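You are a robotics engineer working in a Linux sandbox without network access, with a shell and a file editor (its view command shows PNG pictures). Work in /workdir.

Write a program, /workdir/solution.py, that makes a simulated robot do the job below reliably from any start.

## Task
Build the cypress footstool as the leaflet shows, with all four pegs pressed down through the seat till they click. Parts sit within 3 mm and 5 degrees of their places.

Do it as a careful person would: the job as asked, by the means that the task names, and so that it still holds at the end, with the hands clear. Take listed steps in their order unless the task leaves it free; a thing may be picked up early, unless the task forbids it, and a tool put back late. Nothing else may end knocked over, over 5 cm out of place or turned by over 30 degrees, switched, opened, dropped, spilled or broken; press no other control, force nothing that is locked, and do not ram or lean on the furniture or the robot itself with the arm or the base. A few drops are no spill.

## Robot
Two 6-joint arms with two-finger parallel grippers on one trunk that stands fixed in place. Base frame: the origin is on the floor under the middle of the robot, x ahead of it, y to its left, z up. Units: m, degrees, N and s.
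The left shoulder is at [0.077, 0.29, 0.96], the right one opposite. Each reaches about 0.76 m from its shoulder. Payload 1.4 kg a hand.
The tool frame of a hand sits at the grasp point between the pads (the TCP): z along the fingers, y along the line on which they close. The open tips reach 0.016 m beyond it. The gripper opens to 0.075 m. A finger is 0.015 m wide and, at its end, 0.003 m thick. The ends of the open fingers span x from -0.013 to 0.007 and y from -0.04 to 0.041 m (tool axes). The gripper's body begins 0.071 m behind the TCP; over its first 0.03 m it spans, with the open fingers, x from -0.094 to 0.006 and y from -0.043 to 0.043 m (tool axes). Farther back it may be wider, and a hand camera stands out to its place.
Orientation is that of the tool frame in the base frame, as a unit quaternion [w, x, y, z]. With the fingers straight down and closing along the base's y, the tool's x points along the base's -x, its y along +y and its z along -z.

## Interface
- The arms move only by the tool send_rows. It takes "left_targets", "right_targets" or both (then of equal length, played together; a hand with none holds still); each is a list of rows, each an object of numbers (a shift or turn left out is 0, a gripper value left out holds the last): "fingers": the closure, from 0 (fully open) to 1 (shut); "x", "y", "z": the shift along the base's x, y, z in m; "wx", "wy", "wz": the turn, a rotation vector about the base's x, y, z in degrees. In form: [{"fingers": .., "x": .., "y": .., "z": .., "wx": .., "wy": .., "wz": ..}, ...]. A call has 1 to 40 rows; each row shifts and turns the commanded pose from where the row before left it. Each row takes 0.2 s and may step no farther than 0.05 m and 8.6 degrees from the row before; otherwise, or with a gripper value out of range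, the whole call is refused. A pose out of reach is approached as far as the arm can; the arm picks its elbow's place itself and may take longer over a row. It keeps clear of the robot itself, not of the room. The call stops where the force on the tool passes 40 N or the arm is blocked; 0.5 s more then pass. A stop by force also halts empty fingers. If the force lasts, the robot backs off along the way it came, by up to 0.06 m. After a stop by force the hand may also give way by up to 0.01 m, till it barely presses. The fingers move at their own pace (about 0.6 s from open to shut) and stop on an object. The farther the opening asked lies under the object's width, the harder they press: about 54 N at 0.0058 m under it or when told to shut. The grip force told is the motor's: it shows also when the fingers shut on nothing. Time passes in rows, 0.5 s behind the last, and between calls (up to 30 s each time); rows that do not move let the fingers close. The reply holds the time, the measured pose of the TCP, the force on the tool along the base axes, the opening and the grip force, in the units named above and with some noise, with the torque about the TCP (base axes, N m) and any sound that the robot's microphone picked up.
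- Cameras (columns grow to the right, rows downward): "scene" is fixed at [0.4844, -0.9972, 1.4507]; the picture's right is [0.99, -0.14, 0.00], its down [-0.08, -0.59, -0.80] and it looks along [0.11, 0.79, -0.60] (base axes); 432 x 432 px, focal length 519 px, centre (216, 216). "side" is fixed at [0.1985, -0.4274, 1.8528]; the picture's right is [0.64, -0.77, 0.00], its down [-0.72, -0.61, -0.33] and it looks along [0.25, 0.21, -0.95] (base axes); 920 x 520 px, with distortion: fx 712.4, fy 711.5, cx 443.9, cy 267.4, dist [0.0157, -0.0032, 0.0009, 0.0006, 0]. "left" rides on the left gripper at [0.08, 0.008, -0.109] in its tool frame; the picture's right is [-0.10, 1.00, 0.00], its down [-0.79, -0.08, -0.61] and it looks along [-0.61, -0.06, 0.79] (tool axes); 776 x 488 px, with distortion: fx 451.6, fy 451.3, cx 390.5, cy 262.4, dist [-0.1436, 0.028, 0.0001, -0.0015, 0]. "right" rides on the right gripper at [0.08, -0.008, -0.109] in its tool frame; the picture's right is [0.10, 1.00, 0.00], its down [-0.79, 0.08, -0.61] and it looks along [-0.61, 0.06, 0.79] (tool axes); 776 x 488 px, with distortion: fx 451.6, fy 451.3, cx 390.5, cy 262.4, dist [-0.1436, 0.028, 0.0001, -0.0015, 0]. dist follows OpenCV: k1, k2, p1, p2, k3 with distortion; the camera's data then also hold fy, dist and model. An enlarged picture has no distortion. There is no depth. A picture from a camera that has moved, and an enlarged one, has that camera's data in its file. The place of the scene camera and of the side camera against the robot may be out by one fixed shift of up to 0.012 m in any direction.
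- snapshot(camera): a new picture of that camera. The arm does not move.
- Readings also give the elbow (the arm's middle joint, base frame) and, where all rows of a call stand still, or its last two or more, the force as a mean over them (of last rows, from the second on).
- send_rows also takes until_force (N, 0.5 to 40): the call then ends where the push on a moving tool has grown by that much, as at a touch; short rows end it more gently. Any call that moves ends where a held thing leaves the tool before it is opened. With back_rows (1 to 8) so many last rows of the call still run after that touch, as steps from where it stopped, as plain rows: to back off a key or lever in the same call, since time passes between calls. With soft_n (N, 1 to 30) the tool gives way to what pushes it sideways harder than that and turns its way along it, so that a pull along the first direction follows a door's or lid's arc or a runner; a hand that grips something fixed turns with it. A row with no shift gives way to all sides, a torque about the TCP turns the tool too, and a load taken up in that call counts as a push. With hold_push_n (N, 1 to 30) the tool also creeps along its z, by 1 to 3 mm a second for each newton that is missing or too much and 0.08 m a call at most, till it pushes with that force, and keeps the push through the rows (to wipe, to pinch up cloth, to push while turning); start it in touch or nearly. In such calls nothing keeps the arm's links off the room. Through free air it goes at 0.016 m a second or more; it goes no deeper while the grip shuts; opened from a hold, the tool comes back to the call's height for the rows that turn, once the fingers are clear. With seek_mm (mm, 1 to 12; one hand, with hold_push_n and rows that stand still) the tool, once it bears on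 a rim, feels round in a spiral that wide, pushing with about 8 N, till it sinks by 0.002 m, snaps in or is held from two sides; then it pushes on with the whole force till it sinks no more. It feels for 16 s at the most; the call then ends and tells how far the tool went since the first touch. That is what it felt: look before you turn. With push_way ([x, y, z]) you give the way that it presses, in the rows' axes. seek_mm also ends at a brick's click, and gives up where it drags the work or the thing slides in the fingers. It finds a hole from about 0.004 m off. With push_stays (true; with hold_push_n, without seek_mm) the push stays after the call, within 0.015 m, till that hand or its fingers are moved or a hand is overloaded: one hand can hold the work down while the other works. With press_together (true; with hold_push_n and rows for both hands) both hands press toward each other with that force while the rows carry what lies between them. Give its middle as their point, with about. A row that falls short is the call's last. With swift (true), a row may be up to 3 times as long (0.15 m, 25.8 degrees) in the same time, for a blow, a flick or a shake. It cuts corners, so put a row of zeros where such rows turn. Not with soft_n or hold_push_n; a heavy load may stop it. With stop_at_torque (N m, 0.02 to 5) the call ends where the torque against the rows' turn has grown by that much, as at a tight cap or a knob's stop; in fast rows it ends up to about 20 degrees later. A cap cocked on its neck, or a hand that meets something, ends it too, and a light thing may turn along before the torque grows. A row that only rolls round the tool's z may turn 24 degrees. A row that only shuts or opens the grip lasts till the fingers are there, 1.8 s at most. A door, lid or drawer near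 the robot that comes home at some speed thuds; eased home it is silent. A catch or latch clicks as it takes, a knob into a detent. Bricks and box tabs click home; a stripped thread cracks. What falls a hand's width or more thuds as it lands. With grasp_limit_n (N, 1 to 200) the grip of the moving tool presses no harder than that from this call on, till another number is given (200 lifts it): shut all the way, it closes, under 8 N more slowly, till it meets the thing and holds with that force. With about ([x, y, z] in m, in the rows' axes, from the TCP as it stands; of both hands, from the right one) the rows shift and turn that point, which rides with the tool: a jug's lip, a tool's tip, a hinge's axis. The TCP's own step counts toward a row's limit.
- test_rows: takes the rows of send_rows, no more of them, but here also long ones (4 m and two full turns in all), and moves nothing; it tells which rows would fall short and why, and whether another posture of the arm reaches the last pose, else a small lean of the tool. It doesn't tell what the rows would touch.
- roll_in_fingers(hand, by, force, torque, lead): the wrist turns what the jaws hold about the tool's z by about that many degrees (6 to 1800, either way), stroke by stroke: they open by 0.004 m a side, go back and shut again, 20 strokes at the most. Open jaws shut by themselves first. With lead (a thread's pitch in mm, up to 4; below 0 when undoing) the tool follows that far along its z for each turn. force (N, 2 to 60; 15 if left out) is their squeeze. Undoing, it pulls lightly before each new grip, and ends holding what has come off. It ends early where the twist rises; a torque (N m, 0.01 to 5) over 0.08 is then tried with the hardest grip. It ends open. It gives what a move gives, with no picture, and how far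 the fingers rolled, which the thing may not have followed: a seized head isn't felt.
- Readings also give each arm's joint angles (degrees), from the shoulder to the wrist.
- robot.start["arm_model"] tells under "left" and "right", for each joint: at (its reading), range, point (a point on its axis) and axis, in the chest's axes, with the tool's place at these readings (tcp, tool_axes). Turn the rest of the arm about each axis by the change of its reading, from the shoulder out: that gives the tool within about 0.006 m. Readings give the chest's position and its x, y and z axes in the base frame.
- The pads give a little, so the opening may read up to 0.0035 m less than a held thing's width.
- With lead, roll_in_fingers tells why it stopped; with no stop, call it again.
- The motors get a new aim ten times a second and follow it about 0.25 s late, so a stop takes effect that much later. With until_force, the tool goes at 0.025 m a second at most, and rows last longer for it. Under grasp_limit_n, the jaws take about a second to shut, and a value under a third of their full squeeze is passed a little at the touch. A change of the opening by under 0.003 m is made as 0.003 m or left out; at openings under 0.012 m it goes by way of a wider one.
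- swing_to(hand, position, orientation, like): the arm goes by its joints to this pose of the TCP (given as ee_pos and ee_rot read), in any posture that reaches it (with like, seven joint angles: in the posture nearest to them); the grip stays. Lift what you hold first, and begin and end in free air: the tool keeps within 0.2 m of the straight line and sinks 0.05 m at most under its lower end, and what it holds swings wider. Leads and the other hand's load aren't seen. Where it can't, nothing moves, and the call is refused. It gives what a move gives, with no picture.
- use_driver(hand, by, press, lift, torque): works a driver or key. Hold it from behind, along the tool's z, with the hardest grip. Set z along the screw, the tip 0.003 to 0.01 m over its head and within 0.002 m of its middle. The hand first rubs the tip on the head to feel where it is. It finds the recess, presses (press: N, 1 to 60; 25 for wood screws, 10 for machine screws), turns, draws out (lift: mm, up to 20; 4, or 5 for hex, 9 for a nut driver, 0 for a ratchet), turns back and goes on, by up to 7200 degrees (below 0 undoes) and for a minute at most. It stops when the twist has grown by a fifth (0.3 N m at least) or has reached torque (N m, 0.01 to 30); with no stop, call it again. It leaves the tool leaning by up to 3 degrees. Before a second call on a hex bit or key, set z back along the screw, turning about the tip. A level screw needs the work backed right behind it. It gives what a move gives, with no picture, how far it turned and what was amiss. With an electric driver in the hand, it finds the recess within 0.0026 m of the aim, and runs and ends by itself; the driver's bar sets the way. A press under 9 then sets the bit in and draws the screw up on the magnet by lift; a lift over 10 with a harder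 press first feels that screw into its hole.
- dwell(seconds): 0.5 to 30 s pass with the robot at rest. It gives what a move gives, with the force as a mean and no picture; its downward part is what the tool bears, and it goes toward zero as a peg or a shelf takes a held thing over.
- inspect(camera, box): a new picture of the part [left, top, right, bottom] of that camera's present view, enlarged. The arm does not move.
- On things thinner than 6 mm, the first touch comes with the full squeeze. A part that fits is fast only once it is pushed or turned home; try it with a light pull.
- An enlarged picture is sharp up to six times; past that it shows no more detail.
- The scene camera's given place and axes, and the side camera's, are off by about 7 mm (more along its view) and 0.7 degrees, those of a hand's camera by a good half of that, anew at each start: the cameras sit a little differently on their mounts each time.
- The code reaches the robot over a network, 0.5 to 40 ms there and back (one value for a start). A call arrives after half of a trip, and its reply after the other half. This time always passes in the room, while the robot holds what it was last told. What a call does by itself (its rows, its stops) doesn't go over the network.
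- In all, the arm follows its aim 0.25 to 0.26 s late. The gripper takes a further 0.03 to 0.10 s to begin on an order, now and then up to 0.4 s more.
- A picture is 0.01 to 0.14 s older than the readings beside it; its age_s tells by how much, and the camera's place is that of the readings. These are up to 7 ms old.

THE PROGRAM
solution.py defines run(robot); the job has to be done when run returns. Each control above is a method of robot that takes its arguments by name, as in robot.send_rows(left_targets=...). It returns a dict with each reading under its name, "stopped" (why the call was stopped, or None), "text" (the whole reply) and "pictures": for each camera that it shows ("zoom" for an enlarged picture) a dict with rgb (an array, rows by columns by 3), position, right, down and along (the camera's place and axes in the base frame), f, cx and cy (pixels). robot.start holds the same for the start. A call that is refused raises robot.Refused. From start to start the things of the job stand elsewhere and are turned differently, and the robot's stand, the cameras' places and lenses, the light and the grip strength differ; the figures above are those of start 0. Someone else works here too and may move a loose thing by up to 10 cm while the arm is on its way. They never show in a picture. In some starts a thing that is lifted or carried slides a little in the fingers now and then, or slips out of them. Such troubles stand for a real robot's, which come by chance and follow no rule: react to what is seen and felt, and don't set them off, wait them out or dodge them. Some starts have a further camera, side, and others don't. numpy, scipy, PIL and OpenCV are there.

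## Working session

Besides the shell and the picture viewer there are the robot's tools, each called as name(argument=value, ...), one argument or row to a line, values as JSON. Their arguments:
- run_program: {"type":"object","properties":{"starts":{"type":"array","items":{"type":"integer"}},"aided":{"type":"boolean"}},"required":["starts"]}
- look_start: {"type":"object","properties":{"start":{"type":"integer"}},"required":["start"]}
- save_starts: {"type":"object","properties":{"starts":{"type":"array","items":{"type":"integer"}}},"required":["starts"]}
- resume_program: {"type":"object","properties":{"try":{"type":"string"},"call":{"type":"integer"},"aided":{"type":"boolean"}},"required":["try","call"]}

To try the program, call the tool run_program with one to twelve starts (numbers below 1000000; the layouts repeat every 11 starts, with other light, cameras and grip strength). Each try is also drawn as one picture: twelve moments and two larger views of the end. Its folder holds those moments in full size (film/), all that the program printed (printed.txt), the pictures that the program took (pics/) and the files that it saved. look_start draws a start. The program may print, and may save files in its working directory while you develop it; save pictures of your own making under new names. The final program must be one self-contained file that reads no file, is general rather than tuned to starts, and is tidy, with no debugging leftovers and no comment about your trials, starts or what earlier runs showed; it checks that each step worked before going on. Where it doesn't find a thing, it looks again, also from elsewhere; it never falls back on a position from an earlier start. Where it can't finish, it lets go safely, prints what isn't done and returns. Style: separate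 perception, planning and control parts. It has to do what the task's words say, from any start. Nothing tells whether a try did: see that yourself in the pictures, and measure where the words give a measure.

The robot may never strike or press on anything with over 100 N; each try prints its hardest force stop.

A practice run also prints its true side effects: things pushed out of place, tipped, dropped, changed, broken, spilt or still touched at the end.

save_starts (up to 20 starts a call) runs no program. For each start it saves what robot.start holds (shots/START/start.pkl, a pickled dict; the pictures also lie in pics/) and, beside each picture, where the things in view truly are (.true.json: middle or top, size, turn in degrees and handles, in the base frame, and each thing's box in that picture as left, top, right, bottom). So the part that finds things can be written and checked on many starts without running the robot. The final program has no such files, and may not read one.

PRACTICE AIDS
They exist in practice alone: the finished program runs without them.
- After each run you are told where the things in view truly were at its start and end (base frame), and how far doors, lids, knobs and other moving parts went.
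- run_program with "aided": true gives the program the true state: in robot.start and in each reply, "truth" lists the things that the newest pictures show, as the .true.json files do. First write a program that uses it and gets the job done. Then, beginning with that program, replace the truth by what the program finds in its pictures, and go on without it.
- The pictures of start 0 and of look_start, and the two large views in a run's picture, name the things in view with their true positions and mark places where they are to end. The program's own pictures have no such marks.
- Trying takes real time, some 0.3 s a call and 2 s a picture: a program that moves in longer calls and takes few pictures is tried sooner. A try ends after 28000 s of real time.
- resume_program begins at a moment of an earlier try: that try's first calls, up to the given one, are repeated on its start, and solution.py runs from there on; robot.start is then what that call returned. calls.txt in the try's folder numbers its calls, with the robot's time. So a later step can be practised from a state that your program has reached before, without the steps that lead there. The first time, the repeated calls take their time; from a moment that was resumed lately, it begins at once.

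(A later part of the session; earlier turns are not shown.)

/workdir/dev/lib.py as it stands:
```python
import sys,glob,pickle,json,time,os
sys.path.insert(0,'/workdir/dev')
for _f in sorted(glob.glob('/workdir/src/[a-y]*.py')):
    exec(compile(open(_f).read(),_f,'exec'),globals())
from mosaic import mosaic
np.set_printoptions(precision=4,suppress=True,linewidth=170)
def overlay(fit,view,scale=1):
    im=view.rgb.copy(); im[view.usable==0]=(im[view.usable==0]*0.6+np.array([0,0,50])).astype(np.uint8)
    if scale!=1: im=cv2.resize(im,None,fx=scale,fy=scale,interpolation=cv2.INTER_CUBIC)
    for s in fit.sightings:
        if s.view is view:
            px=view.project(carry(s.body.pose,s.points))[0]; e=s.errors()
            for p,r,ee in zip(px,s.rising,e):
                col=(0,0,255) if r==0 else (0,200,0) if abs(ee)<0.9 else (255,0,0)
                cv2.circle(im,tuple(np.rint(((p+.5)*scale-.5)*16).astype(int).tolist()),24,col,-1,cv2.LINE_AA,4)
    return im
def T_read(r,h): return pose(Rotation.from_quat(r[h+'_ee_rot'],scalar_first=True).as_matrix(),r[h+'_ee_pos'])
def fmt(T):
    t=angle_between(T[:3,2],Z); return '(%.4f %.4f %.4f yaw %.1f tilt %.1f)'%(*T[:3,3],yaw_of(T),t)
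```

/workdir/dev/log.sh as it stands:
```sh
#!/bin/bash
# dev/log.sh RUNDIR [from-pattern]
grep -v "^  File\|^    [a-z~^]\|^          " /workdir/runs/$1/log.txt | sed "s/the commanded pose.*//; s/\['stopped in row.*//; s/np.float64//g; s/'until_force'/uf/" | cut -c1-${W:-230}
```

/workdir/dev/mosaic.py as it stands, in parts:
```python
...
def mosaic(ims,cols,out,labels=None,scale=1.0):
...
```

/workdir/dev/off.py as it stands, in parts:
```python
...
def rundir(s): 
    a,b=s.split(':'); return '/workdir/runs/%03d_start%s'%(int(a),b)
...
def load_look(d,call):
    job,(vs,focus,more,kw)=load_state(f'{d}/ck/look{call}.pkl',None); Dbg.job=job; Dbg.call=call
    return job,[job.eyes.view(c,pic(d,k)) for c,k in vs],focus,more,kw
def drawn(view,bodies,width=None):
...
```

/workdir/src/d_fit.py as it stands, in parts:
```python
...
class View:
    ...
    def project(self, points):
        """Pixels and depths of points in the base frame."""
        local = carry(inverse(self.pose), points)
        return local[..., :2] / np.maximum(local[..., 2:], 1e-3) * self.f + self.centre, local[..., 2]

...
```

```bash
cd /workdir && W=170 dev/log.sh 016_start41 | awk '/^take/{buf=""} {buf=buf "\n" $0} /did not shut/{print buf}' | cut -c1-170; W=170 dev/log.sh 016_start43 | awk '/^take/{buf=""} {buf=buf "\n" $0} /did not shut/{print buf}' | cut -c1-170; W=170 dev/log.sh 016_start41 | grep '^take\|^put_down\|^fit_in\|TROUBLE' | tail -22
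```

```text
take left peg [342.5 167.8 746.0] y58.6 t90.0  
   207 267s l n8 cmd[-68.9 71.6 -76.3] 14.9d got[-70.3 71.5 -75.3] F[0 -1 0] w32.0 g0    
 look 208 l 0.3s P 0.95/38 d[0.5 -0.1 -0.0] 0.5 tool l[0.5 -0.0 0.1] 0.2 s[4 3 3]
   209 270s l n9 cmd[-15.3 27.6 -67.4] 29.4d got[-14.7 27.4 -68.0] F[-1 -0 1] w32.0 g0    
 look 210 l 1.0s P 0.03/33 tool l[0.6 1.1 -0.6] 0.2 s[5 3 3]
 look 210 l 0.3s  tool
   211 272s l n1 cmd[-0.9 -0.9 1.6] 0.3d got[-0.5 -1.0 0.7] F[-0 -0 -1] w32.0 g0    
   212 273s l n3 cmd[17.6 -29.3 -27.3] 0.4d got[18.4 -28.8 -27.1] F[-1 1 0] w32.0 g0    
 look 213 l 0.4s  tool l[1.0 0.5 0.4] 0.2 s[4 2 3]
   214 274s l n1 cmd[-1.6 -0.5 -3.7] 0.5d got[-1.4 -0.7 -3.1] F[0 0 1] w32.0 g0    
   215 276s l n8 cmd[0.0 -0.0 -7.9] 0.0d got[-0.2 -0.1 -1.8] F[1 2 2] w32.0 g0 {uf: 8} STOP in row 5 (left hand): touch  
   216 277s l n1 cmd[0.0 0.0 0.0] 0.0d got[0.1 0.6 0.1] F[-1 -0 -0] w0.0 g41    
   217 278s l n1 cmd[0.0 0.0 0.0] 0.0d got[0.0 0.0 0.0] F[-0 0 -0] w32.0 g0    
   218 279s l n4 cmd[-17.9 29.4 33.1] 0.3d got[-18.4 29.2 31.8] F[1 -0 -1] w32.0 g0    
!! TROUBLE at 218 the fingers did not shut on the peg < take

take left peg [424.9 212.8 746.0] y149.9 t90.0  
   326 427s l n9 cmd[176.0 -80.7 -137.9] 39.9d got[175.2 -79.8 -138.0] F[0 -1 -0] w32.2 g0    
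 look 327 l 0.4s P 0.83/38 d[0.5 -0.1 0.0] 0.5 tool l[-0.6 -0.7 1.1] 0.1 s[4 4 4]
   328 430s l n8 cmd[-25.7 18.7 -66.8] 30.0d got[-25.7 19.0 -67.8] F[1 0 0] w32.2 g0    
 look 329 l 0.9s P 0.25/17 tool l[-1.6 0.9 -0.4] 0.2 s[4 3 4]
 look 329 l 0.2s P 0.67/15 d[-8.0 5.2 -0.0] 1.7 tool
   330 432s l n1 cmd[-7.2 2.1 0.6] 1.4d got[-8.1 0.4 -0.4] F[1 0 -1] w32.2 g0    
   331 433s l n3 cmd[29.5 -16.8 -27.7] 0.5d got[29.4 -15.5 -25.5] F[-0 1 1] w32.2 g0    
 look 332 l 0.4s s 0.67/155 tool
   333 434s l n1 cmd[-0.3 -0.7 -5.5] 0.4d got[0.4 -2.1 -5.6] F[-0 0 1] w32.2 g0    
   334 434s l n1 cmd[-0.4 0.8 0.1] 0.3d got[-0.2 1.9 -0.5] F[0 -1 -1] w32.2 g0    
   335 436s l n8 cmd[0.0 -0.0 -8.0] 0.0d got[-0.3 -0.3 -0.8] F[-2 1 3] w32.2 g0 {uf: 8} STOP in row 4 (left hand): touch  
   336 437s l n1 cmd[0.0 0.0 0.0] 0.0d got[-1.3 -2.3 0.0] F[-1 0 1] w0.0 g40    
   337 438s l n1 cmd[0.0 0.0 0.0] 0.0d got[1.1 0.3 0.8] F[0 -0 0] w32.0 g0    
   338 439s l n4 cmd[-28.7 18.9 33.4] 0.2d got[-28.8 20.6 32.0] F[2 -0 -2] w32.0 g0    
!! TROUBLE at 338 the fingers did not shut on the peg < take

take right peg [506.0 -299.7 746.0] y-133.3 t90.0  
   160 210s r n10 cmd[256.7 9.6 -158.2] 57.9d got[255.7 9.2 -158.1] F[-1 -0 0] w32.1 g0    
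 look 161 r 0.5s P 1.00/39 tool r[0.5 2.2 0.3] 0.2 s[4 4 4]
   162 213s r n6 cmd[-32.3 -4.1 -45.1] 30.0d got[-31.4 -3.6 -46.0] F[1 -1 -2] w32.1 g0    
 look 163 r 0.3s  tool r[-1.7 1.7 -1.8] 0.4 s[4 4 4]
   164 214s r n1 cmd[1.2 -0.8 0.1] 0.2d got[-0.1 -0.6 -0.4] F[-0 0 -0] w32.1 g0    
   165 215s r n4 cmd[35.5 -0.0 -28.3] 0.2d got[36.2 0.1 -26.8] F[-0 -0 -0] w32.1 g0    
 look 166 r 0.2s  tool r[0.3 0.4 0.4] 0.1 s[3 3 3]
   167 216s r n1 cmd[-1.3 -0.0 -5.3] 0.2d got[-1.1 -0.2 -5.6] F[-1 0 1] w32.1 g0    
   168 218s r n8 cmd[0.0 -0.0 -8.0] 0.0d got[0.1 0.7 -2.0] F[-2 -1 3] w32.1 g0 {uf: 8} STOP in row 6 (right hand): touch  
   169 219s r n1 cmd[0.0 0.0 0.0] 0.0d got[0.1 -0.1 -0.1] F[-2 -0 3] w0.0 g43    
   170 220s r n1 cmd[0.0 0.0 0.0] 0.0d got[0.3 -0.8 0.0] F[-2 -0 4] w31.9 g0    
   171 221s r n4 cmd[-34.2 -0.0 33.7] 0.0d got[-34.5 -0.7 32.6] F[1 0 -1] w31.9 g0    
!! TROUBLE at 171 the fingers did not shut on the peg < take
put_down left  
take left leg [515.0 131.7 740.0] y88.9 t0.0  
put_down left  
take right leg [488.1 -167.4 740.0] y75.2 t0.0  
fit_in right   
take left rail [566.3 26.4 740.0] y12.4 t0.0  
fit_in left   
take left seat [655.8 295.9 740.0] y23.2 t0.0  
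fit_in left   
take left peg [453.9 362.8 746.0] y3.5 t90.0  
fit_in left   
take left peg [342.5 167.8 746.0] y58.6 t90.0  
!! TROUBLE at 218 the fingers did not shut on the peg < take
take left peg [468.3 234.5 746.0] y78.0 t90.0  
fit_in left   
take right peg [309.1 243.8 746.0] y97.8 t90.0  
fit_in right   
take left peg [424.9 212.8 746.0] y149.9 t90.0  
!! TROUBLE at 338 the fingers did not shut on the peg < take
!! TROUBLE at 345 a peg lies where no hand can take it < next_move uncover
!! TROUBLE at 349 a peg lies where no hand can take it < next_move uncover
!! TROUBLE at 353 a peg lies where no hand can take it < next_move uncover
```

```bash
cd /workdir && W=400 C=3 python dev/off.py 016:41 208 210 213 327 329 332
```

```text
(no output)
```

View /workdir/view/m1.png

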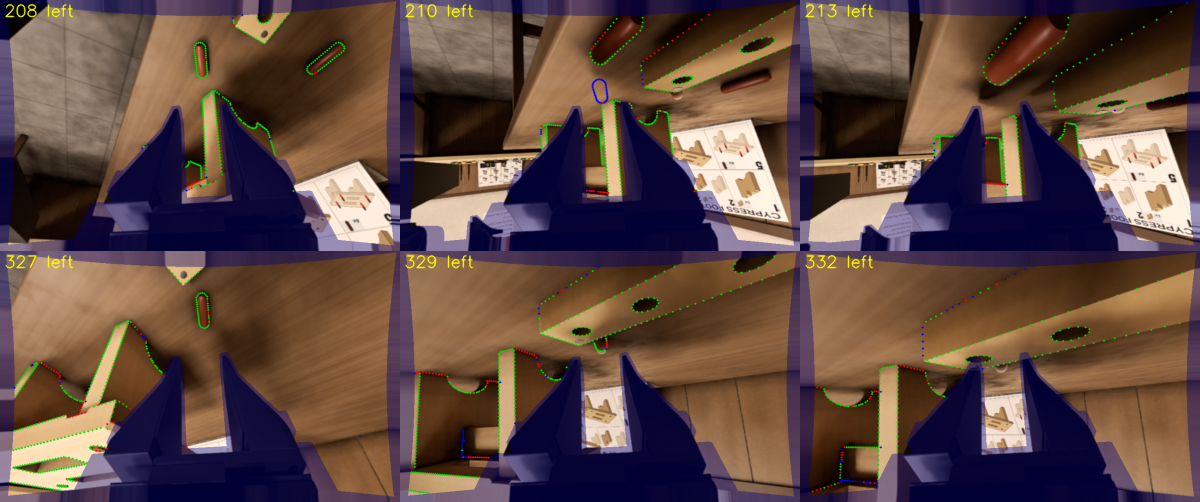

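```bash
cd /workdir/dev && cat > t1.py <<'E'
from off import *
ims=[];lab=[]
for run,c in (('016:41',329),('016:43',161),('016:43',163),('016:43',166)):
    d=rundir(run); job,views,focus,more,kw=load_look(d,c); v=views[0]
    px=v.project(focus[0].middle)[0].astype(int)
    im=drawn(v,job.eyes.bodies); raw=v.rgb
    if c==329:
        for a in (raw,im): ims.append(cv2.resize(a[px[1]-50:px[1]+50,px[0]-80:px[0]+80],(400,250),interpolation=cv2.INTER_CUBIC)); lab.append(c)
    else: ims.append(cv2.resize(im,(400,250),interpolation=cv2.INTER_AREA)); lab.append(c)
mosaic(ims,3,'/workdir/view/m1.png',lab)
E
python t1.py; sed -n 86,300p ../src/d_fit.py
```

```text
    def cover(self, corners, margin):
        """Rules out the pixels behind a convex lump, widened by margin (m)."""
        local = carry(inverse(self.pose), corners)
        front, back = local[local[:, 2] >= 0.01], local[local[:, 2] < 0.01]
        if len(front) == 0:
            return
        cuts = [a + (b - a) * (a[2] - 0.01) / (a[2] - b[2]) for a in front for b in back]
        local = np.vstack([front] + cuts)
        ring = np.array([(math.cos(a), math.sin(a), 0) for a in np.arange(8) * np.pi / 4]) * margin
        local = (local[:, None] + ring).reshape(-1, 3)
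        pixels = (local[:, :2] / local[:, 2:] * self.f + self.centre).clip(-2e4, 2e4)
        cv2.fillConvexPoly(self.usable, cv2.convexHull(np.rint(pixels).astype(np.int32)), 0)

    @cached_property
    def red(self):
        red, green, _ = cv2.split(cv2.GaussianBlur(self.rgb.astype(np.float32), (0, 0), 0.6))
        return np.maximum(400 * (red - green) / (red + green + 25), 0)

    @cached_property
    def grey_edges(self):
        return self._edge_maps(self.grey + 25)

    @cached_property
    def red_edges(self):
        return self._edge_maps(cv2.GaussianBlur(self.red, (0, 0), 1.2) + 30)

    def _edge_maps(self, image):
        """For 16 directions, how clearly the image rises that way nearby, at a third of its size."""
        level = np.log(cv2.GaussianBlur(image, (0, 0), 1.2))
        du, dv = cv2.Sobel(level, cv2.CV_32F, 1, 0) / 8, cv2.Sobel(level, cv2.CV_32F, 0, 1) / 8
        size = np.hypot(du, dv) + 1e-6
        strength = np.clip((size - 0.01) / 0.04, 0, 1) * self.usable
        maps = []
        for angle in np.arange(16) * np.pi / 8:
            agreement = np.clip(((du * math.cos(angle) + dv * math.sin(angle)) / size - 0.85) / 0.1, 0, 1)
            maps.append(cv2.GaussianBlur(cv2.dilate(strength * agreement, np.ones((3, 3))), (0, 0), 1.5)[1::3, 1::3])
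        return np.array(maps)


@dataclass
class Sighting:
    """The edge samples of one body that one view should show, and where the picture has them."""

    view: View
    body: Body
    points: np.ndarray
    pixels: np.ndarray
    normals: np.ndarray
    lengthwise: np.ndarray  # which samples would stay on their edge if the body slid along its longest side
    bright_side: np.ndarray
    weights: np.ndarray
    coarseness: float  # pixels within which an edge counts as met
    found: np.ndarray = None
    rising: np.ndarray = None
    scale: float = 1.0  # pixels beyond which an error counts less and less
    pull: float = 1.0

    def errors(self):
        pixels, _ = self.view.project(carry(self.body.pose, self.points))
        return ((self.found - pixels) * self.normals).sum(1) + self.view.glare * self.glaring

    def met(self):
        if self.body.shape is PEG:
            core, _ = self.view.project(carry(self.body.pose, self.points * [0.3, 0.3, 0.9]))
            if np.median(sample(self.view.red, core[None])) < PEG_RED:
                return np.zeros(len(core), bool)
        return (self.rising != 0) & (np.abs(self.errors()) < self.coarseness)

    @property
    def glaring(self):
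        return self.rising * (self.body.shape.channel == "grey")


def box_crossings(body, eye, points, margin=0.0):
    """Where the lines from the eye (0) through the points (1) enter and leave the body's boxes."""
    back = inverse(body.pose)
    eye, points = carry(back, eye), carry(back, points)
    ways = points - eye
    ways = np.where(np.abs(ways) < 1e-9, 1e-9, ways)[:, None]
    first = (body.shape.boxes[:, 0] - margin - eye) / ways
    second = (body.shape.boxes[:, 1] + margin - eye) / ways
    return np.minimum(first, second).max(2), np.maximum(first, second).min(2)


def may_overlap(eye, *pair):
    ways = [body.middle - eye for body in pair]
    sizes = [math.degrees(math.asin(min(1.0, body.shape.radius / norm(way)))) for body, way in zip(pair, ways)]
    return angle_between(*ways) < sum(sizes)


def sight(view, body, others=()):
    """Predicts which of a body's edge samples the view shows, and on which side of each the picture is brighter."""
    shape, rotation, eye = body.shape, body.pose[:3, :3], view.pose[:3, 3]
    if shape is PEG and abs(rotation[2, 2]) < 0.5 and unit(eye - body.middle)[2] < GRAZING:
        return None
    if isinstance(shape, Board):
        own, tangents, inward = shape.points, shape.tangents, None
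    else:
        own, tangents, inward = shape.outline(carry(inverse(body.pose), eye))
    points = carry(body.pose, own)
    pixels, depths = view.project(points)
    index = np.flatnonzero((depths > 0.02) & view.shows(pixels))
    if len(index) < FEWEST_SAMPLES:
        return None
    own, points, pixels = own[index], points[index], pixels[index]
    along = view.project(points + tangents[index] @ rotation.T * 0.001)[0] - pixels
    normals = unit(along[:, ::-1] * [-1, 1])
    if inward is None:
        keep, bright_side, crease = board_faces(view, body, index, points, pixels, normals)
        for palm in view.palms:
            bright_side[np.linalg.norm(points - palm, axis=1) < PALM_SHADE] = 0
    else:
        bright_side = np.sign(((view.project(points + inward[index] @ rotation.T * 0.1)[0] - pixels) * normals).sum(1))
        keep = crease = np.ones(len(index), bool)
    weights = np.minimum(1, np.linalg.norm(along, axis=1) * SAMPLE_STEP * 1000 / 6)
    for other in others:
        if other is not body and may_overlap(eye, body, other):
            enter, leave = box_crossings(other, eye, points, 0.001)
            crossed = (enter < leave) & (leave > 0)
            keep = keep & ~(crossed & (enter < 1)).any(1)
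            bright_side[crossed.any(1) & ~crease] = 0
            weights[crossed.any(1) & ~crease] *= other.shape.plainness
    if keep.sum() < FEWEST_SAMPLES:
        return None
    coarseness = max(0.9, shape.fidelity * view.f / np.median(depths[index]))
    lengthwise = np.abs(tangents[index, shape.high[:2].argmax()]) > 0.9
    return Sighting(view, body, *(column[keep] for column in (own, pixels, normals, lengthwise, bright_side, weights)), coarseness)


def board_faces(view, body, index, points, pixels, normals):
    """Which samples are in plain sight, on which side they have a top face, and which show both their faces."""
    rotation, eye = body.pose[:3, :3], view.pose[:3, 3]
    faces = body.shape.normals[index] @ rotation.T
    across = view.project(points[:, None] + body.shape.across[index] @ rotation.T * 0.1)[0] - pixels[:, None]
    widths = (across * normals[:, None]).sum(2) * 10
    shown = ((faces * (eye - points)[:, None]).sum(2) > 0) & (np.abs(widths) > 0.7)
    enter, leave = box_crossings(body, eye, points)
    buried = (np.minimum(leave, 1) - enter).max(1, initial=0) * np.linalg.norm(points - eye, axis=1) > 0.004
    keep = shown.any(1) & ~(shown & (np.abs(widths) < 3)).any(1) & ~buried
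    return keep, (np.sign(widths) * (shown & (faces[..., 2] > 0.8))).sum(1), shown.all(1)


def sample(image, pixels):
    """Reads an image at a table of pixel places."""
    pixels = pixels.astype(np.float32)
    return cv2.remap(image, pixels[..., 0], pixels[..., 1], cv2.INTER_LINEAR, borderMode=cv2.BORDER_REPLICATE)


def find_edges(sighting, reach):
    """Looks up to reach pixels to both sides of each sample for the picture's edge."""
    step = max(0.5, reach / 12)
    half = int(reach / step) + 4
    offsets = np.arange(-half, half + 1) * step
    normals = sighting.normals
    line = sighting.pixels[:, None] + offsets[:, None] * normals[:, None]
    sideways = (normals[:, ::-1] * [1, -1])[:, None]
    image = getattr(sighting.view, sighting.body.shape.channel)
    profile = sum(sample(image, line + k * sideways) for k in (-1.2, 0, 1.2)) / 3
    taps = [0.25, 0.45, 0.3] if step < 0.8 else [0.7, 0.3, 0.0]
    size = profile.shape[1]
    pairs = [(profile[:, 3 + k:size - 3 + k], profile[:, 3 - k:size - 3 - k]) for k in (1, 2, 3)]
    slope = sum(tap * (ahead - behind) for tap, (ahead, behind) in zip(taps, pairs))
    side = sighting.bright_side[:, None]
    height = np.where(side == 0, np.abs(slope), side * slope)
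    contrast = height[:, 1:-1] / (profile[:, 4:-4] + 40)
    peak = (height[:, 1:-1] >= height[:, :-2]) & (height[:, 1:-1] > height[:, 2:]) & (contrast > sighting.body.shape.faintest)
    score = np.where(peak, np.minimum(contrast, 0.3) * np.exp(-(offsets[4:-4] / reach) ** 2), 0)
    rows, best = np.arange(len(score)), score.argmax(1)
    left, middle, right = (height[rows, best + k] for k in range(3))
    fine = np.clip(0.5 * (left - right) / np.minimum(left - 2 * middle + right, -1e-6), -0.5, 0.5)
    sighting.found = sighting.pixels + (offsets[4 + best] + fine * step)[:, None] * normals
    sighting.rising = np.sign(slope[rows, best + 1]) * ((score[rows, best] > 0) & sighting.view.shows(sighting.found))
    return sighting


class Fit:
    """Adjusts the tied frames until the bodies' edges lie on those of the views."""

    def __init__(self, views, ties, solids=()):
        self.views, self.ties, self.solids = views, ties, solids
        self.slots = {bond.child: slice(6 * k, 6 * k + 6) for k, bond in enumerate(ties)}
        self.size = 6 * len(ties) + len(views)
        self.sightings = {}
        self.step()

    def predict(self, views, bodies):
        sightings = [sight(view, body, self.solids) for view in views for body in bodies]
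        return [s for s in sightings if s is not None]

    def chosen(self, views=None, bodies=None):
        return [s for s in self.sightings.values() if s.view in (views or self.views) and (bodies is None or s.body in bodies)]

    def drop(self, views, bodies):
        for s in self.chosen(views, bodies):
            del self.sightings[s.view, s.body]

    def refine(self, views, bodies, reaches):
        for reach in reaches:
            self.drop(views, bodies)
            fresh = [find_edges(s, reach * max(1.0, s.coarseness / 1.2)) for s in self.predict(views, bodies)]
            self.sightings.update({(s.view, s.body): s for s in fresh})
            for share in (0.5, 0.25, 0.2):
                for s in fresh:
                    s.scale = max(reach * share, 0.6 * s.coarseness)
                self.step()
        return self

    def align(self, view, bodies, tries=4):
        """Brings these bodies' outline onto the view's edges, searching as far as it may be off."""
        self.drop([view], bodies)
        self.step()
        sightings = self.predict([view], bodies)
        if not sightings:
            return
        slopes = np.vstack([self._edge_slopes(s) for s in sightings])
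```

View /workdir/view/m1.png

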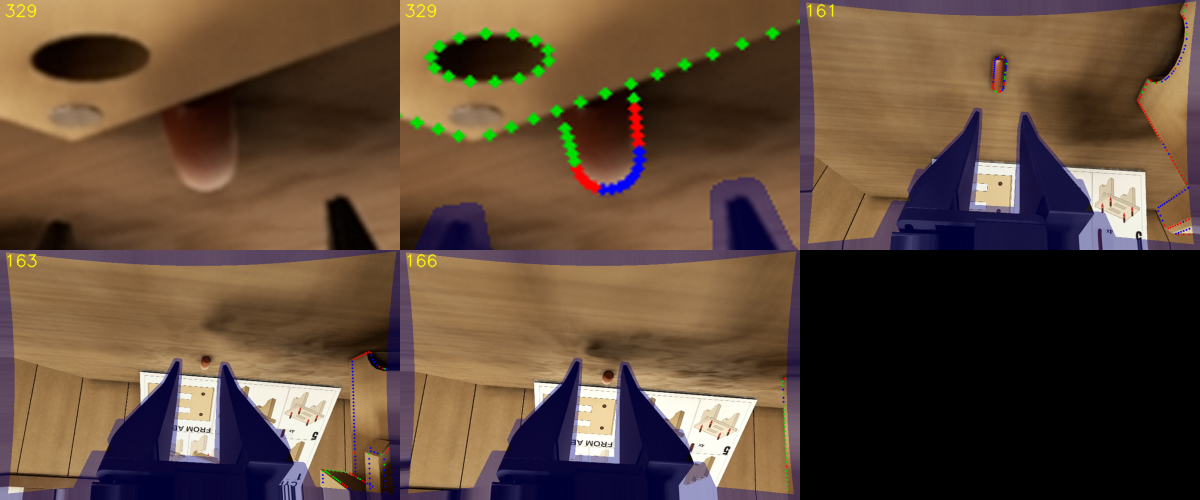

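```bash
cd /workdir && grep -n "^GRAZING\|^PEG_RED\|^FEWEST" src/*.py; W=175 dev/log.sh 016_start42 | grep '^take\|^put_down\|^fit_in\|TROUBLE\|^press\|^= site\|snap\|heard' | tail -52 | head -46
```

```text
src/d_fit.py:6:FEWEST_SAMPLES = 4
src/d_fit.py:7:GRAZING = 0.33  # the sine of the lowest angle from which a lying peg shows its colour
src/d_fit.py:8:PEG_RED = 55  # the least redness of a peg; wood and empty holes have less
= site [460.7 100.2 740.0] y75.2 t0.1 built 4 leg[-1.7 0.2 -0.1] y0.5 t0.1 leg[0.5 -0.5 0.2] y-0.1 t0.1 rail[1.0 -0.1 1.1] y0.3 t0.1 seat[-0.5 0.0 0.1] y0.0 t0.1   
take left peg [313.2 118.1 746.0] y-75.4 t90.0  
!! TROUBLE at 297 the peg is not where it was expected < take look
= site [460.7 99.9 740.0] y75.2 t0.0 built 4 leg[-1.4 0.2 -0.1] y0.5 t0.0 leg[0.8 -0.4 0.1] y-0.2 t0.0 rail[1.2 -0.0 1.0] y0.3 t0.1 seat[-0.3 0.1 0.0] y-0.0 t0.1   
take left peg [481.7 382.7 746.0] y-69.5 t90.0  
fit_in left   
= site [460.8 99.9 740.1] y75.4 t0.1 built 4 leg[-1.4 0.1 -0.1] y0.3 t0.1 leg[0.7 0.1 0.0] y-0.4 t0.1 rail[1.2 0.3 1.0] y0.1 t0.0 seat[-0.4 0.4 -0.0] y-0.2 t0.1 {1: 22.8}  
press   stool [460.8 99.9 740.1] y75.4 t0.1 
   356 449s l n5 cmd[-0.5 0.3 -5.1] 0.2d got[-0.7 -1.2 -2.8] F[0 -1 18] w0.0 g42   heard: snap ['heard']
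= site [460.9 99.9 740.0] y75.4 t0.0 built 4  {1} 
take left peg [439.2 194.5 886.7] y-98.6 t169.2  
fit_in left   
= site [462.0 100.0 740.0] y75.0 t0.0 built 4  {1} 
take left peg [440.5 194.9 885.1] y-86.1 t168.8  
fit_in left   
= site [463.2 101.2 740.0] y74.5 t0.1 built 4 {3: 19.8} {1} 
press   stool [463.2 101.2 740.0] y74.5 t0.1 
!! TROUBLE at 445 a peg did not click < press
= site [462.3 102.0 740.0] y74.9 t0.0 built 4 {3: 18.4} {1} 
press   stool [462.3 102.0 740.0] y74.9 t0.0 
!! TROUBLE at 471 a peg did not click < press
= site [461.7 102.6 740.0] y75.2 t0.0 built 4 {3: 26.0} {1} 
press   stool [461.7 102.6 740.0] y75.2 t0.0 
   489 590s l n4 cmd[-0.3 0.1 -3.8] 0.1d got[-0.2 -0.1 -3.9] F[2 -1 14] w0.0 g42   heard: snap | stops so far: 1, the hardest at 45 N ['heard', 'stops so far']
= site [461.6 102.4 740.0] y75.2 t0.0 built 4  {1, 3} 
take right peg [481.1 -236.9 746.0] y44.5 t90.0  
fit_in right   
= site [461.0 102.2 740.0] y75.1 t0.0 built 4 {0: 23.1} {1, 3} 
press   stool [461.0 102.2 740.0] y75.1 t0.0 
   539 654s r n4 cmd[0.6 0.4 -2.3] 0.3d got[-0.1 0.5 -2.4] F[-2 -1 12] w0.0 g41   heard: snap | stops so far: 1, the hardest at 45 N ['heard', 'stops so far']
= site [461.2 102.0 740.0] y75.3 t0.0 built 4  {0, 1, 3} 
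take left stool [461.2 102.1 740.0] y75.3 t0.0  
put_down left  
!! TROUBLE at 562 the stool is not where it was expected < put_down look
= site [458.3 88.0 760.4] y79.3 t10.2 built 4  {0, 1, 3} 
take left peg [341.6 71.9 746.0] y99.8 t90.0  
fit_in left   
= site [459.4 88.3 760.4] y78.8 t10.1 built 4 {2: 22.2} {0, 1, 3} 
press   stool [459.4 88.3 760.4] y78.8 t10.1 
!! TROUBLE at 618 a peg did not click < press
= site [461.2 89.8 758.1] y80.4 t10.9 built 4 {2: 17.4} {0, 1, 3} 
press   stool [461.2 89.8 758.1] y80.4 t10.9 
!! TROUBLE at 646 a peg did not click < press
= site [462.5 89.5 757.7] y80.4 t10.9 built 4 {2: 15.9} {0, 1, 3} 
press   stool [462.5 89.5 757.7] y80.4 t10.9 
   671 823s l n4 cmd[-2.2 0.5 -3.2] 0.7d got[-5.6 0.8 -13.5] F[0 -0 1] w0.0 g43   heard: thud | stops so far: 1, the hardest at 45 N ['heard', 'stops so far']
```

View /workdir/runs/016_start42/film.png

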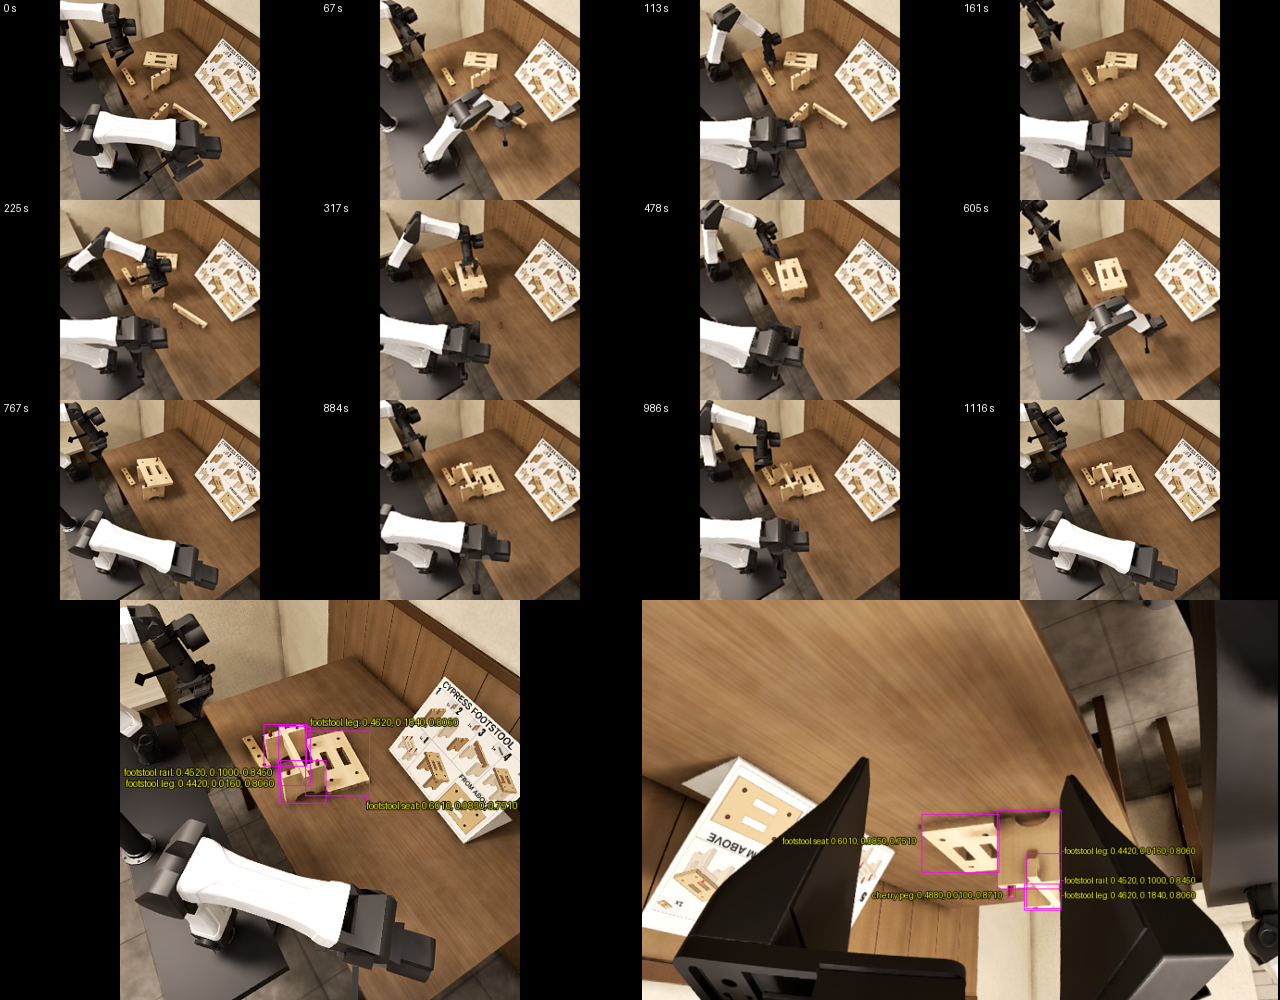

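```bash
cd /workdir && W=175 dev/log.sh 016_start42 | awk '/^press/{n++} n==1' | awk '/^take/{t++} t>=1' | grep -v '^park\|^survey' | cut -c1-165 | head -84
```

```text
take left peg [439.2 194.5 886.7] y-98.6 t169.2  
   363 462s l n24 cmd[40.9 205.4 10.9] 155.8d got[40.3 206.0 11.5] F[1 -0 -0] w31.8 g0    
 look 364 l 0.4s P 0.91/17 d[-0.1 0.5 -1.3] 3.6 tool l[0.9 -1.2 0.3] 0.6 s[3 4 4]
   365 463s l n1 cmd[0.7 2.9 -7.0] 4.3d got[0.6 3.3 -6.5] F[-1 -1 0] w31.8 g0    
   366 464s l n3 cmd[-2.7 -29.9 -33.3] 0.2d got[-1.8 -31.2 -33.0] F[1 1 0] w31.8 g0    
 look 367 l 0.4s P 0.98/19 tool l[0.6 1.4 -0.3] 0.2 s[2 3 3]
   368 465s l n1 cmd[-1.5 -0.3 -5.1] 0.6d got[-1.7 -3.2 -1.2] F[2 1 4] w31.8 g0    
   369 466s l n1 cmd[0.2 1.8 -2.4] 1.0d got[0.5 1.8 -0.7] F[-1 1 4] w31.8 g0    
   370 467s l n1 cmd[-0.1 0.7 -1.9] 0.7d got[-0.2 -0.4 -0.1] F[-0 2 5] w31.8 g0    
   371 468s l n1 cmd[0.0 0.9 -1.9] 0.5d got[0.2 0.9 -0.6] F[2 2 6] w31.8 g0    
   372 468s l n1 cmd[0.0 0.0 0.0] 0.0d got[-1.4 -0.3 -0.5] F[-1 1 4] w10.1 g58    
   373 470s l n3 cmd[0.1 0.0 31.0] 0.0d got[0.7 2.4 22.0] F[1 -0 -1] w10.1 g59    
   374 470s l n1 cmd[-0.3 -1.4 5.4] 1.1d got[-0.4 -0.4 4.8] F[0 1 -0] w10.1 g59    
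fit_in left   
   375 475s l n17 cmd[-3.1 -1.4 17.9] 25.0d got[-4.7 0.9 18.1] F[1 -1 0] w10.1 g59    
 look 378 lrc 1.2s P* 0.85/47 d[0.3 -3.1 0.6] 5.4 S 0.94/638 d[0.9 -0.4 0.0] 0.2 tool l[-0.5 -1.1 0.5] 0.2 s[3 3 4] r[1.3 -1.9 -0.2] 0.2 s[1 1 1]
   379 477s l n2 cmd[4.3 -1.3 -15.3] 5.3d got[5.1 -2.2 -13.5] F[-0 0 0] w10.1 g58    
   380 478s l n1 cmd[-0.5 0.5 -1.0] 0.4d got[-0.3 -0.2 -1.0] F[-0 -1 0] w10.1 g59    
   381 479s l n1 cmd[-0.3 0.6 -0.4] 0.1d got[0.7 1.5 -0.3] F[1 0 -0] w10.1 g59    
   382 479s l n1 cmd[-0.7 -0.3 -0.2] 0.1d got[-1.0 -0.9 -0.7] F[0 0 1] w10.1 g59    
 look 385 lrc 0.9s P* 0.94/49 d[0.6 1.5 0.1] 0.5 S 0.93/576 tool l[0.5 1.4 0.1] 0.3 s[2 2 2] r[-0.2 -0.5 -0.1] 0.0 s[0 0 0]
   386 481s l n1 cmd[-0.6 -1.1 -0.8] 0.2d got[-1.3 -1.9 -0.6] F[0 0 0] w10.1 g59    
   387 482s l n1 cmd[0.4 0.5 -0.1] 0.1d got[1.4 0.8 0.4] F[-1 0 0] w10.1 g59    
   388 483s l n1 cmd[-0.4 0.0 -0.3] 0.1d got[-0.5 0.1 -0.3] F[1 -0 -1] w10.1 g58    
   389 484s l n6 cmd[-0.1 -0.0 -10.2] 0.0d got[-0.9 0.0 -10.2] F[0 1 -0] w10.1 g59 {uf: 8}   
   390 486s l n4 cmd[-0.0 -0.0 -4.0] 0.0d got[0.3 0.4 -4.6] F[-0 0 0] w10.1 g59 {uf: 8}   
let_go left 
   391 487s l n1 cmd[0.0 0.0 0.0] 0.0d got[0.2 0.3 -1.9] F[0 0 0] w32.2 g0    
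   392 488s l n4 cmd[-7.0 30.5 36.4] 0.1d got[-5.3 30.6 35.7] F[1 -0 -1] w32.2 g0    
 look 395 lri 0.7s P 0.99/51 d[1.1 1.7 -1.1] 13.1 S 0.93/652 tool l[-0.2 -1.2 0.0] 0.2 s[2 3 3]
== step at call 395 488s 14:25:32
= site [462.0 100.0 740.0] y75.0 t0.0 built 4  {1} 
 look 397 ir 0.4s B 0.95/97 P 0.87/10 P 0.77/13 S 0.87/341 P 0.91/29 tool
take left peg [440.5 194.9 885.1] y-86.1 t168.8  
   398 491s l n4 cmd[1.0 -2.4 -9.0] 14.4d got[-0.5 -2.7 -6.3] F[-0 0 -0] w32.2 g0    
 look 399 l 0.3s P 0.93/16 d[0.2 0.3 -0.6] 2.3 tool l[0.5 1.3 0.4] 0.3 s[2 2 3]
   400 492s l n1 cmd[2.5 1.0 -6.6] 2.4d got[2.3 1.0 -7.3] F[-0 1 1] w32.2 g0    
   401 494s l n3 cmd[4.8 -29.4 -31.9] 0.5d got[4.8 -29.5 -30.9] F[0 1 1] w32.2 g0    
 look 402 l 0.3s P 0.98/19 tool
   403 495s l n1 cmd[-0.0 0.2 -6.1] 0.8d got[-1.2 -2.7 -0.6] F[0 2 4] w32.2 g1    
   404 495s l n1 cmd[0.7 1.7 -3.3] 1.0d got[0.1 0.1 -0.9] F[-1 2 7] w32.2 g0    
   405 496s l n1 cmd[0.7 1.7 -2.7] 1.0d got[0.3 0.5 -0.5] F[-2 3 9] w32.2 g0    
   406 497s l n1 cmd[0.5 1.4 -2.4] 1.0d got[-0.3 -0.3 0.0] F[0 2 9] w32.2 g0    
   407 498s l n1 cmd[0.0 0.0 0.0] 0.0d got[0.8 0.2 -1.1] F[-1 1 7] w10.1 g59    
   408 499s l n3 cmd[0.2 0.0 30.9] 0.0d got[2.1 6.6 17.6] F[1 -1 0] w10.1 g59    
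   409 500s l n1 cmd[-1.1 -3.9 8.1] 2.4d got[-0.4 -2.3 7.6] F[2 0 -0] w10.1 g59    
   410 500s l n1 cmd[-0.9 -2.5 3.5] 1.3d got[0.0 -3.7 3.2] F[1 0 -1] w10.1 g59    
fit_in left   
   411 505s l n17 cmd[-2.7 0.5 16.6] 14.6d got[-5.6 0.3 17.7] F[2 0 -1] w10.1 g59    
 look 414 lrc 1.1s P* 0.98/45 d[0.5 -3.4 1.3] 6.0 S 0.89/662 d[0.9 1.7 0.1] 0.4 tool
   415 507s l n2 cmd[5.1 3.0 -16.5] 6.1d got[5.5 3.4 -17.1] F[0 0 -0] w10.1 g59    
 look 418 lrc 1.3s P* 0.93/49 d[0.4 1.0 0.1] 0.7 S 0.88/594 tool l[0.3 0.6 0.2] 0.2 s[2 2 2]
   419 509s l n1 cmd[-0.7 -1.0 -0.6] 0.2d got[-0.7 -0.8 -0.5] F[-2 0 1] w10.1 g58    
   420 511s l n6 cmd[-0.0 -0.0 -10.1] 0.0d got[0.3 -2.3 -5.7] F[-1 2 4] w10.1 g59 {uf: 8}   
   421 513s l n9 cmd[-0.0 -0.0 -8.4] 0.0d got[0.4 1.4 -10.5] F[1 -1 1] w10.1 g59 {uf: 8}   
let_go left 
   422 514s l n1 cmd[0.0 0.0 0.0] 0.0d got[-0.3 0.1 -1.0] F[-1 -0 -0] w32.2 g0    
   423 516s l n4 cmd[-7.2 30.9 36.1] 0.1d got[-5.6 31.4 35.5] F[2 0 -0] w32.2 g0    
 look 426 lri 0.9s P 0.89/52 d[-0.9 -1.0 2.5] 9.7 S 0.88/665 d[0.3 -0.4 -0.1] 0.1 tool l[0.1 -1.4 -0.0] 0.1 s[2 3 3]
== step at call 426 516s 14:26:50
= site [463.2 101.2 740.0] y74.5 t0.1 built 4 {3: 19.8} {1} 
   427 519s r n3 cmd[0.3 2.2 -0.5] 2.9d got[-0.3 3.1 0.6] F[0 -1 0] w74.9 g0    
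```

```bash
cd /workdir && W=175 dev/log.sh 016_start42 | grep '^take\|^put_down\|^fit_in\|TROUBLE\|^press\|^= site' | head -34 | tail -14 | cut -c1-200; W=420 C=3 python dev/off.py 016:42 395 426
```

```text
fit_in right   
= site [461.0 100.2 740.0] y75.2 t0.0 built 3 leg[-0.0 -0.2 0.0] y-0.7 t0.0 leg[-0.0 0.2 0.1] y-0.1 t0.0 rail[0.4 -0.5 0.9] y0.1 t0.4   
take left seat [652.1 296.1 740.0] y143.0 t0.0  
fit_in left   
= site [460.6 99.5 740.0] y75.2 t0.0 built 4 leg[-0.9 0.3 -0.0] y0.5 t0.0 leg[1.2 -0.4 0.1] y-0.2 t0.0 rail[1.7 -0.0 1.0] y0.3 t0.1 seat[0.1 0.1 0.0] y-0.0 t0.1   
take left peg [452.3 296.5 746.0] y115.0 t90.0  
fit_in left   
= site [460.7 100.2 740.0] y75.2 t0.1 built 4 leg[-1.7 0.2 -0.1] y0.5 t0.1 leg[0.5 -0.5 0.2] y-0.1 t0.1 rail[1.0 -0.1 1.1] y0.3 t0.1 seat[-0.5 0.0 0.1] y0.0 t0.1   
take left peg [313.2 118.1 746.0] y-75.4 t90.0  
!! TROUBLE at 297 the peg is not where it was expected < take look
= site [460.7 99.9 740.0] y75.2 t0.0 built 4 leg[-1.4 0.2 -0.1] y0.5 t0.0 leg[0.8 -0.4 0.1] y-0.2 t0.0 rail[1.2 -0.0 1.0] y0.3 t0.1 seat[-0.3 0.1 0.0] y-0.0 t0.1   
take left peg [481.7 382.7 746.0] y-69.5 t90.0  
fit_in left   
= site [460.8 99.9 740.1] y75.4 t0.1 built 4 leg[-1.4 0.1 -0.1] y0.3 t0.1 leg[0.7 0.1 0.0] y-0.4 t0.1 rail[1.2 0.3 1.0] y0.1 t0.0 seat[-0.4 0.4 -0.0] y-0.2 t0.1 {1: 22.8}  
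```

View /workdir/view/m1.png

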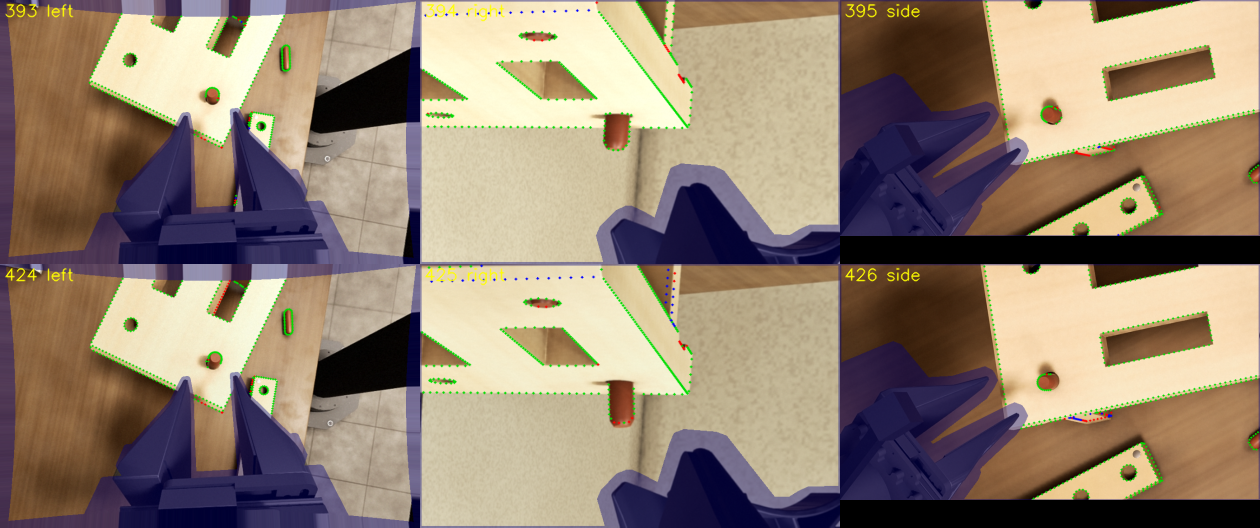

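```bash
cd /workdir && for s in 33 36 37 40; do echo "---- $s"; W=185 dev/log.sh 016_start$s | grep -B7 TROUBLE | grep -v '^park\|^--' ; done | cut -c1-185
```

```text
---- 33
   69 104s r n1 cmd[-1.0 0.3 0.5] 0.3d got[-0.6 0.6 2.0] F[4 2 -1] w55.5 g0    
 look 70 r 0.4s S 0.98/134 tool r[1.2 -2.6 -1.4] 0.3 s[3 3 3]
   71 106s r n1 cmd[-2.3 2.7 -4.8] 0.4d got[-2.5 2.8 -4.2] F[-3 -2 0] w55.5 g0    
   72 107s r n1 cmd[0.0 0.0 0.0] 0.0d got[-0.7 -0.4 -1.1] F[-1 -2 1] w35.7 g54    
   73 108s r n2 cmd[-0.1 -0.1 25.0] 0.0d got[-2.2 -2.1 20.6] F[-0 -0 -4] w35.7 g54    
   74 109s r n1 cmd[1.3 1.1 2.4] 0.5d got[1.3 0.6 3.0] F[2 1 -4] w35.7 g54    
fit_in right   
!! TROUBLE at 74 the right arm finds no free way < fit_in bring approach travel
 look 120 ir 0.7s B 0.93/103 P 0.98/33 P 0.74/20 P 1.00/8 P 0.92/9 S 0.90/419 tool r[-1.0 -3.0 0.5] 0.7 s[3 3 3]
take left peg [353.1 -284.1 746.0] y89.2 t90.0  
   121 180s l n22 cmd[132.4 -523.4 -249.0] 54.2d got[133.8 -521.7 -248.9] F[3 -2 -0] w31.5 g0    
 look 122 l 0.9s P 0.60/32 d[0.2 -1.2 -0.0] 2.9 tool l[6.1 4.5 -1.5] 1.0 s[7 5 8]
   123 182s l n1 cmd[-3.7 -7.2 -10.6] 3.5d got[-4.5 -7.7 -10.1] F[1 0 -0] w31.5 g0    
   124 183s l n3 cmd[-3.6 -33.6 -29.4] 0.7d got[-4.0 -33.7 -31.9] F[-0 2 -0] w31.5 g0    
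   125 184s l n1 cmd[1.0 0.7 1.2] 0.6d got[0.3 -1.1 1.7] F[2 -2 -1] w31.5 g0    
!! TROUBLE at 125 the left arm cannot reach its aim < take settle slide reading_for
---- 36
   154 206s l n2 cmd[0.3 0.0 24.6] 0.0d got[-4.1 2.0 20.5] F[-1 0 -4] w35.8 g53    
   155 206s l n1 cmd[2.7 -1.3 2.6] 0.7d got[2.1 -0.4 1.5] F[1 1 -4] w35.8 g53    
   156 207s l n1 cmd[1.5 -1.0 1.8] 0.6d got[1.8 -0.6 2.0] F[2 0 -3] w35.8 g53    
fit_in left   
   157 214s l n32 cmd[-68.0 -414.5 140.6] 4.1d got[-68.9 -411.2 139.2] F[-3 2 -4] w35.8 g53    
 look 160 lir 1.4s S* 0.55/741 d[-4.1 0.4 7.1] 0.4 L 0.93/170 d[-0.0 0.3 -0.1] 0.0 L 0.89/170 tool l[-3.6 -0.6 6.8] 0.4 s[5 4 6]
 look 160 lir 0.6s S* 0.55/739 d[-0.1 0.0 0.4] 0.1 L 0.93/167 L 0.90/162 tool
!! TROUBLE at 160 the seat is not where it was expected < fit_in look
---- 37
   42 91s r n2 cmd[0.7 2.2 -24.8] 0.6d got[1.3 2.4 -24.8] F[0 1 1] w39.1 g50    
   43 93s r n15 cmd[0.0 0.0 -14.1] 0.0d got[5.1 3.7 -0.9] F[1 -1 1] w39.1 g50 {uf: 8} STOP in row 9 (right hand): touch  
let_go right 
   44 94s r n1 cmd[0.0 0.0 0.0] 0.0d got[1.1 -0.3 0.1] F[0 -0 2] w58.1 g0    
   45 95s r n3 cmd[-18.1 -20.9 33.2] 0.0d got[-19.5 -20.2 29.8] F[1 1 -0] w58.1 g0    
 look 46 r 0.7s P 0.50/40 d[-0.3 2.0 -3.4] 3.1 tool r[-1.2 1.2 -1.0] 0.3 s[3 3 4]
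 look 46 r 0.3s P 0.50/40 tool
!! TROUBLE at 46 the peg is not where it was expected < put_down look
---- 40
   136 190s r n10 cmd[-190.4 -201.3 95.8] 61.0d got[-189.5 -200.9 98.2] F[0 2 -0] w75.0 g0    
 look 138 ir 0.9s S 0.95/141 B 0.93/87 R 0.88/124 P 1.00/29 P 1.00/12 P 1.00/12 P 0.73/25 tool r[-0.0 -0.9 -2.7] 0.5 s[2 3 3]
take left seat [618.3 228.6 740.0] y1.9 t0.0  
   139 194s l n12 cmd[332.9 -85.8 -246.8] 49.0d got[330.7 -87.1 -244.9] F[-0 0 -1] w54.4 g0    
 look 141 lr 1.2s S 0.56/477 d[2.1 2.3 0.0] 0.6 tool l[-1.7 -6.9 1.7] 0.8 s[4 5 6] r[-0.2 -0.4 0.2] 0.0 s[1 1 0]
   142 196s l n2 cmd[5.8 15.0 -8.9] 0.2d got[6.0 14.7 -10.4] F[-2 1 1] w54.4 g0    
   143 198s l n4 cmd[33.4 0.1 -33.1] 0.7d got[33.6 -0.7 -19.4] F[1 -1 0] w54.4 g0  STOP in row 4 (left hand): the force on the tool passed its limit at 40 N (the readings are from after
!! TROUBLE at 143 the left arm was stopped: stopped in row 4 (left hand): the force on the tool passed its limit at 40 N (the readings are from after the stop); 
```

```bash
cd /workdir && W=400 C=3 python dev/off.py 016:36 160 && cp view/m1.png /tmp/a.png && W=400 C=3 python dev/off.py 016:40 141 && cp view/m1.png /tmp/b.png && W=400 C=3 python dev/off.py 016:37 46 && cp view/m1.png /tmp/c.png && python - <<'E'
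import cv2,numpy as np
a,b,c=[cv2.imread(f'/tmp/{k}.png') for k in 'abc']
row=np.hstack([b[:250,:800],c[:250,:400]]); W=max(a.shape[1],row.shape[1])
pad=lambda im:np.pad(im,((0,0),(0,W-im.shape[1]),(0,0)))
cv2.imwrite('/workdir/view/m1.png',np.vstack([pad(a[:252]),pad(row)]))
E
W=185 dev/log.sh 016_start40 | grep -A12 TROUBLE | cut -c1-185 | tail -9
```

```text
withdraw right 
survey 
park left   
   145 203s l n11 cmd[-365.2 72.2 58.5] 34.8d got[-364.0 73.2 59.1] F[0 0 1] w74.5 g0   stops so far: 1, the hardest at 40 N ['stops so far']
park right   
   146 205s r n4 cmd[21.8 -90.9 2.1] 17.4d got[22.4 -92.2 1.5] F[1 -1 0] w75.0 g0   stops so far: 1, the hardest at 40 N ['stops so far']
 look 150 iclr 4.2s S 0.15/383 B 0.90/219 R 0.95/171 P 1.00/61 P 1.00/22 P 1.00/22 P 1.00/46 tool l[0.8 -0.7 -0.0] 0.4 s[3 2 3] r[0.4 -0.4 0.7] 0.5 s[2 3 3]
 look 150 iclr 0.9s B 0.90/219 R 0.95/171 P 0.99/61 P 1.00/22 P 1.00/22 P 1.00/46 S 0.93/353 tool r[0.3 -0.4 -0.6] 0.2 s[1 1 1]
= site [439.5 -176.4 740.0] y105.2 t0.0 built 3 leg[-0.2 -0.0 0.0] y-0.1 t0.0 leg[0.1 -0.0 -0.0] y-0.0 t0.0 rail[0.0 0.1 1.1] y0.1 t0.4   
```

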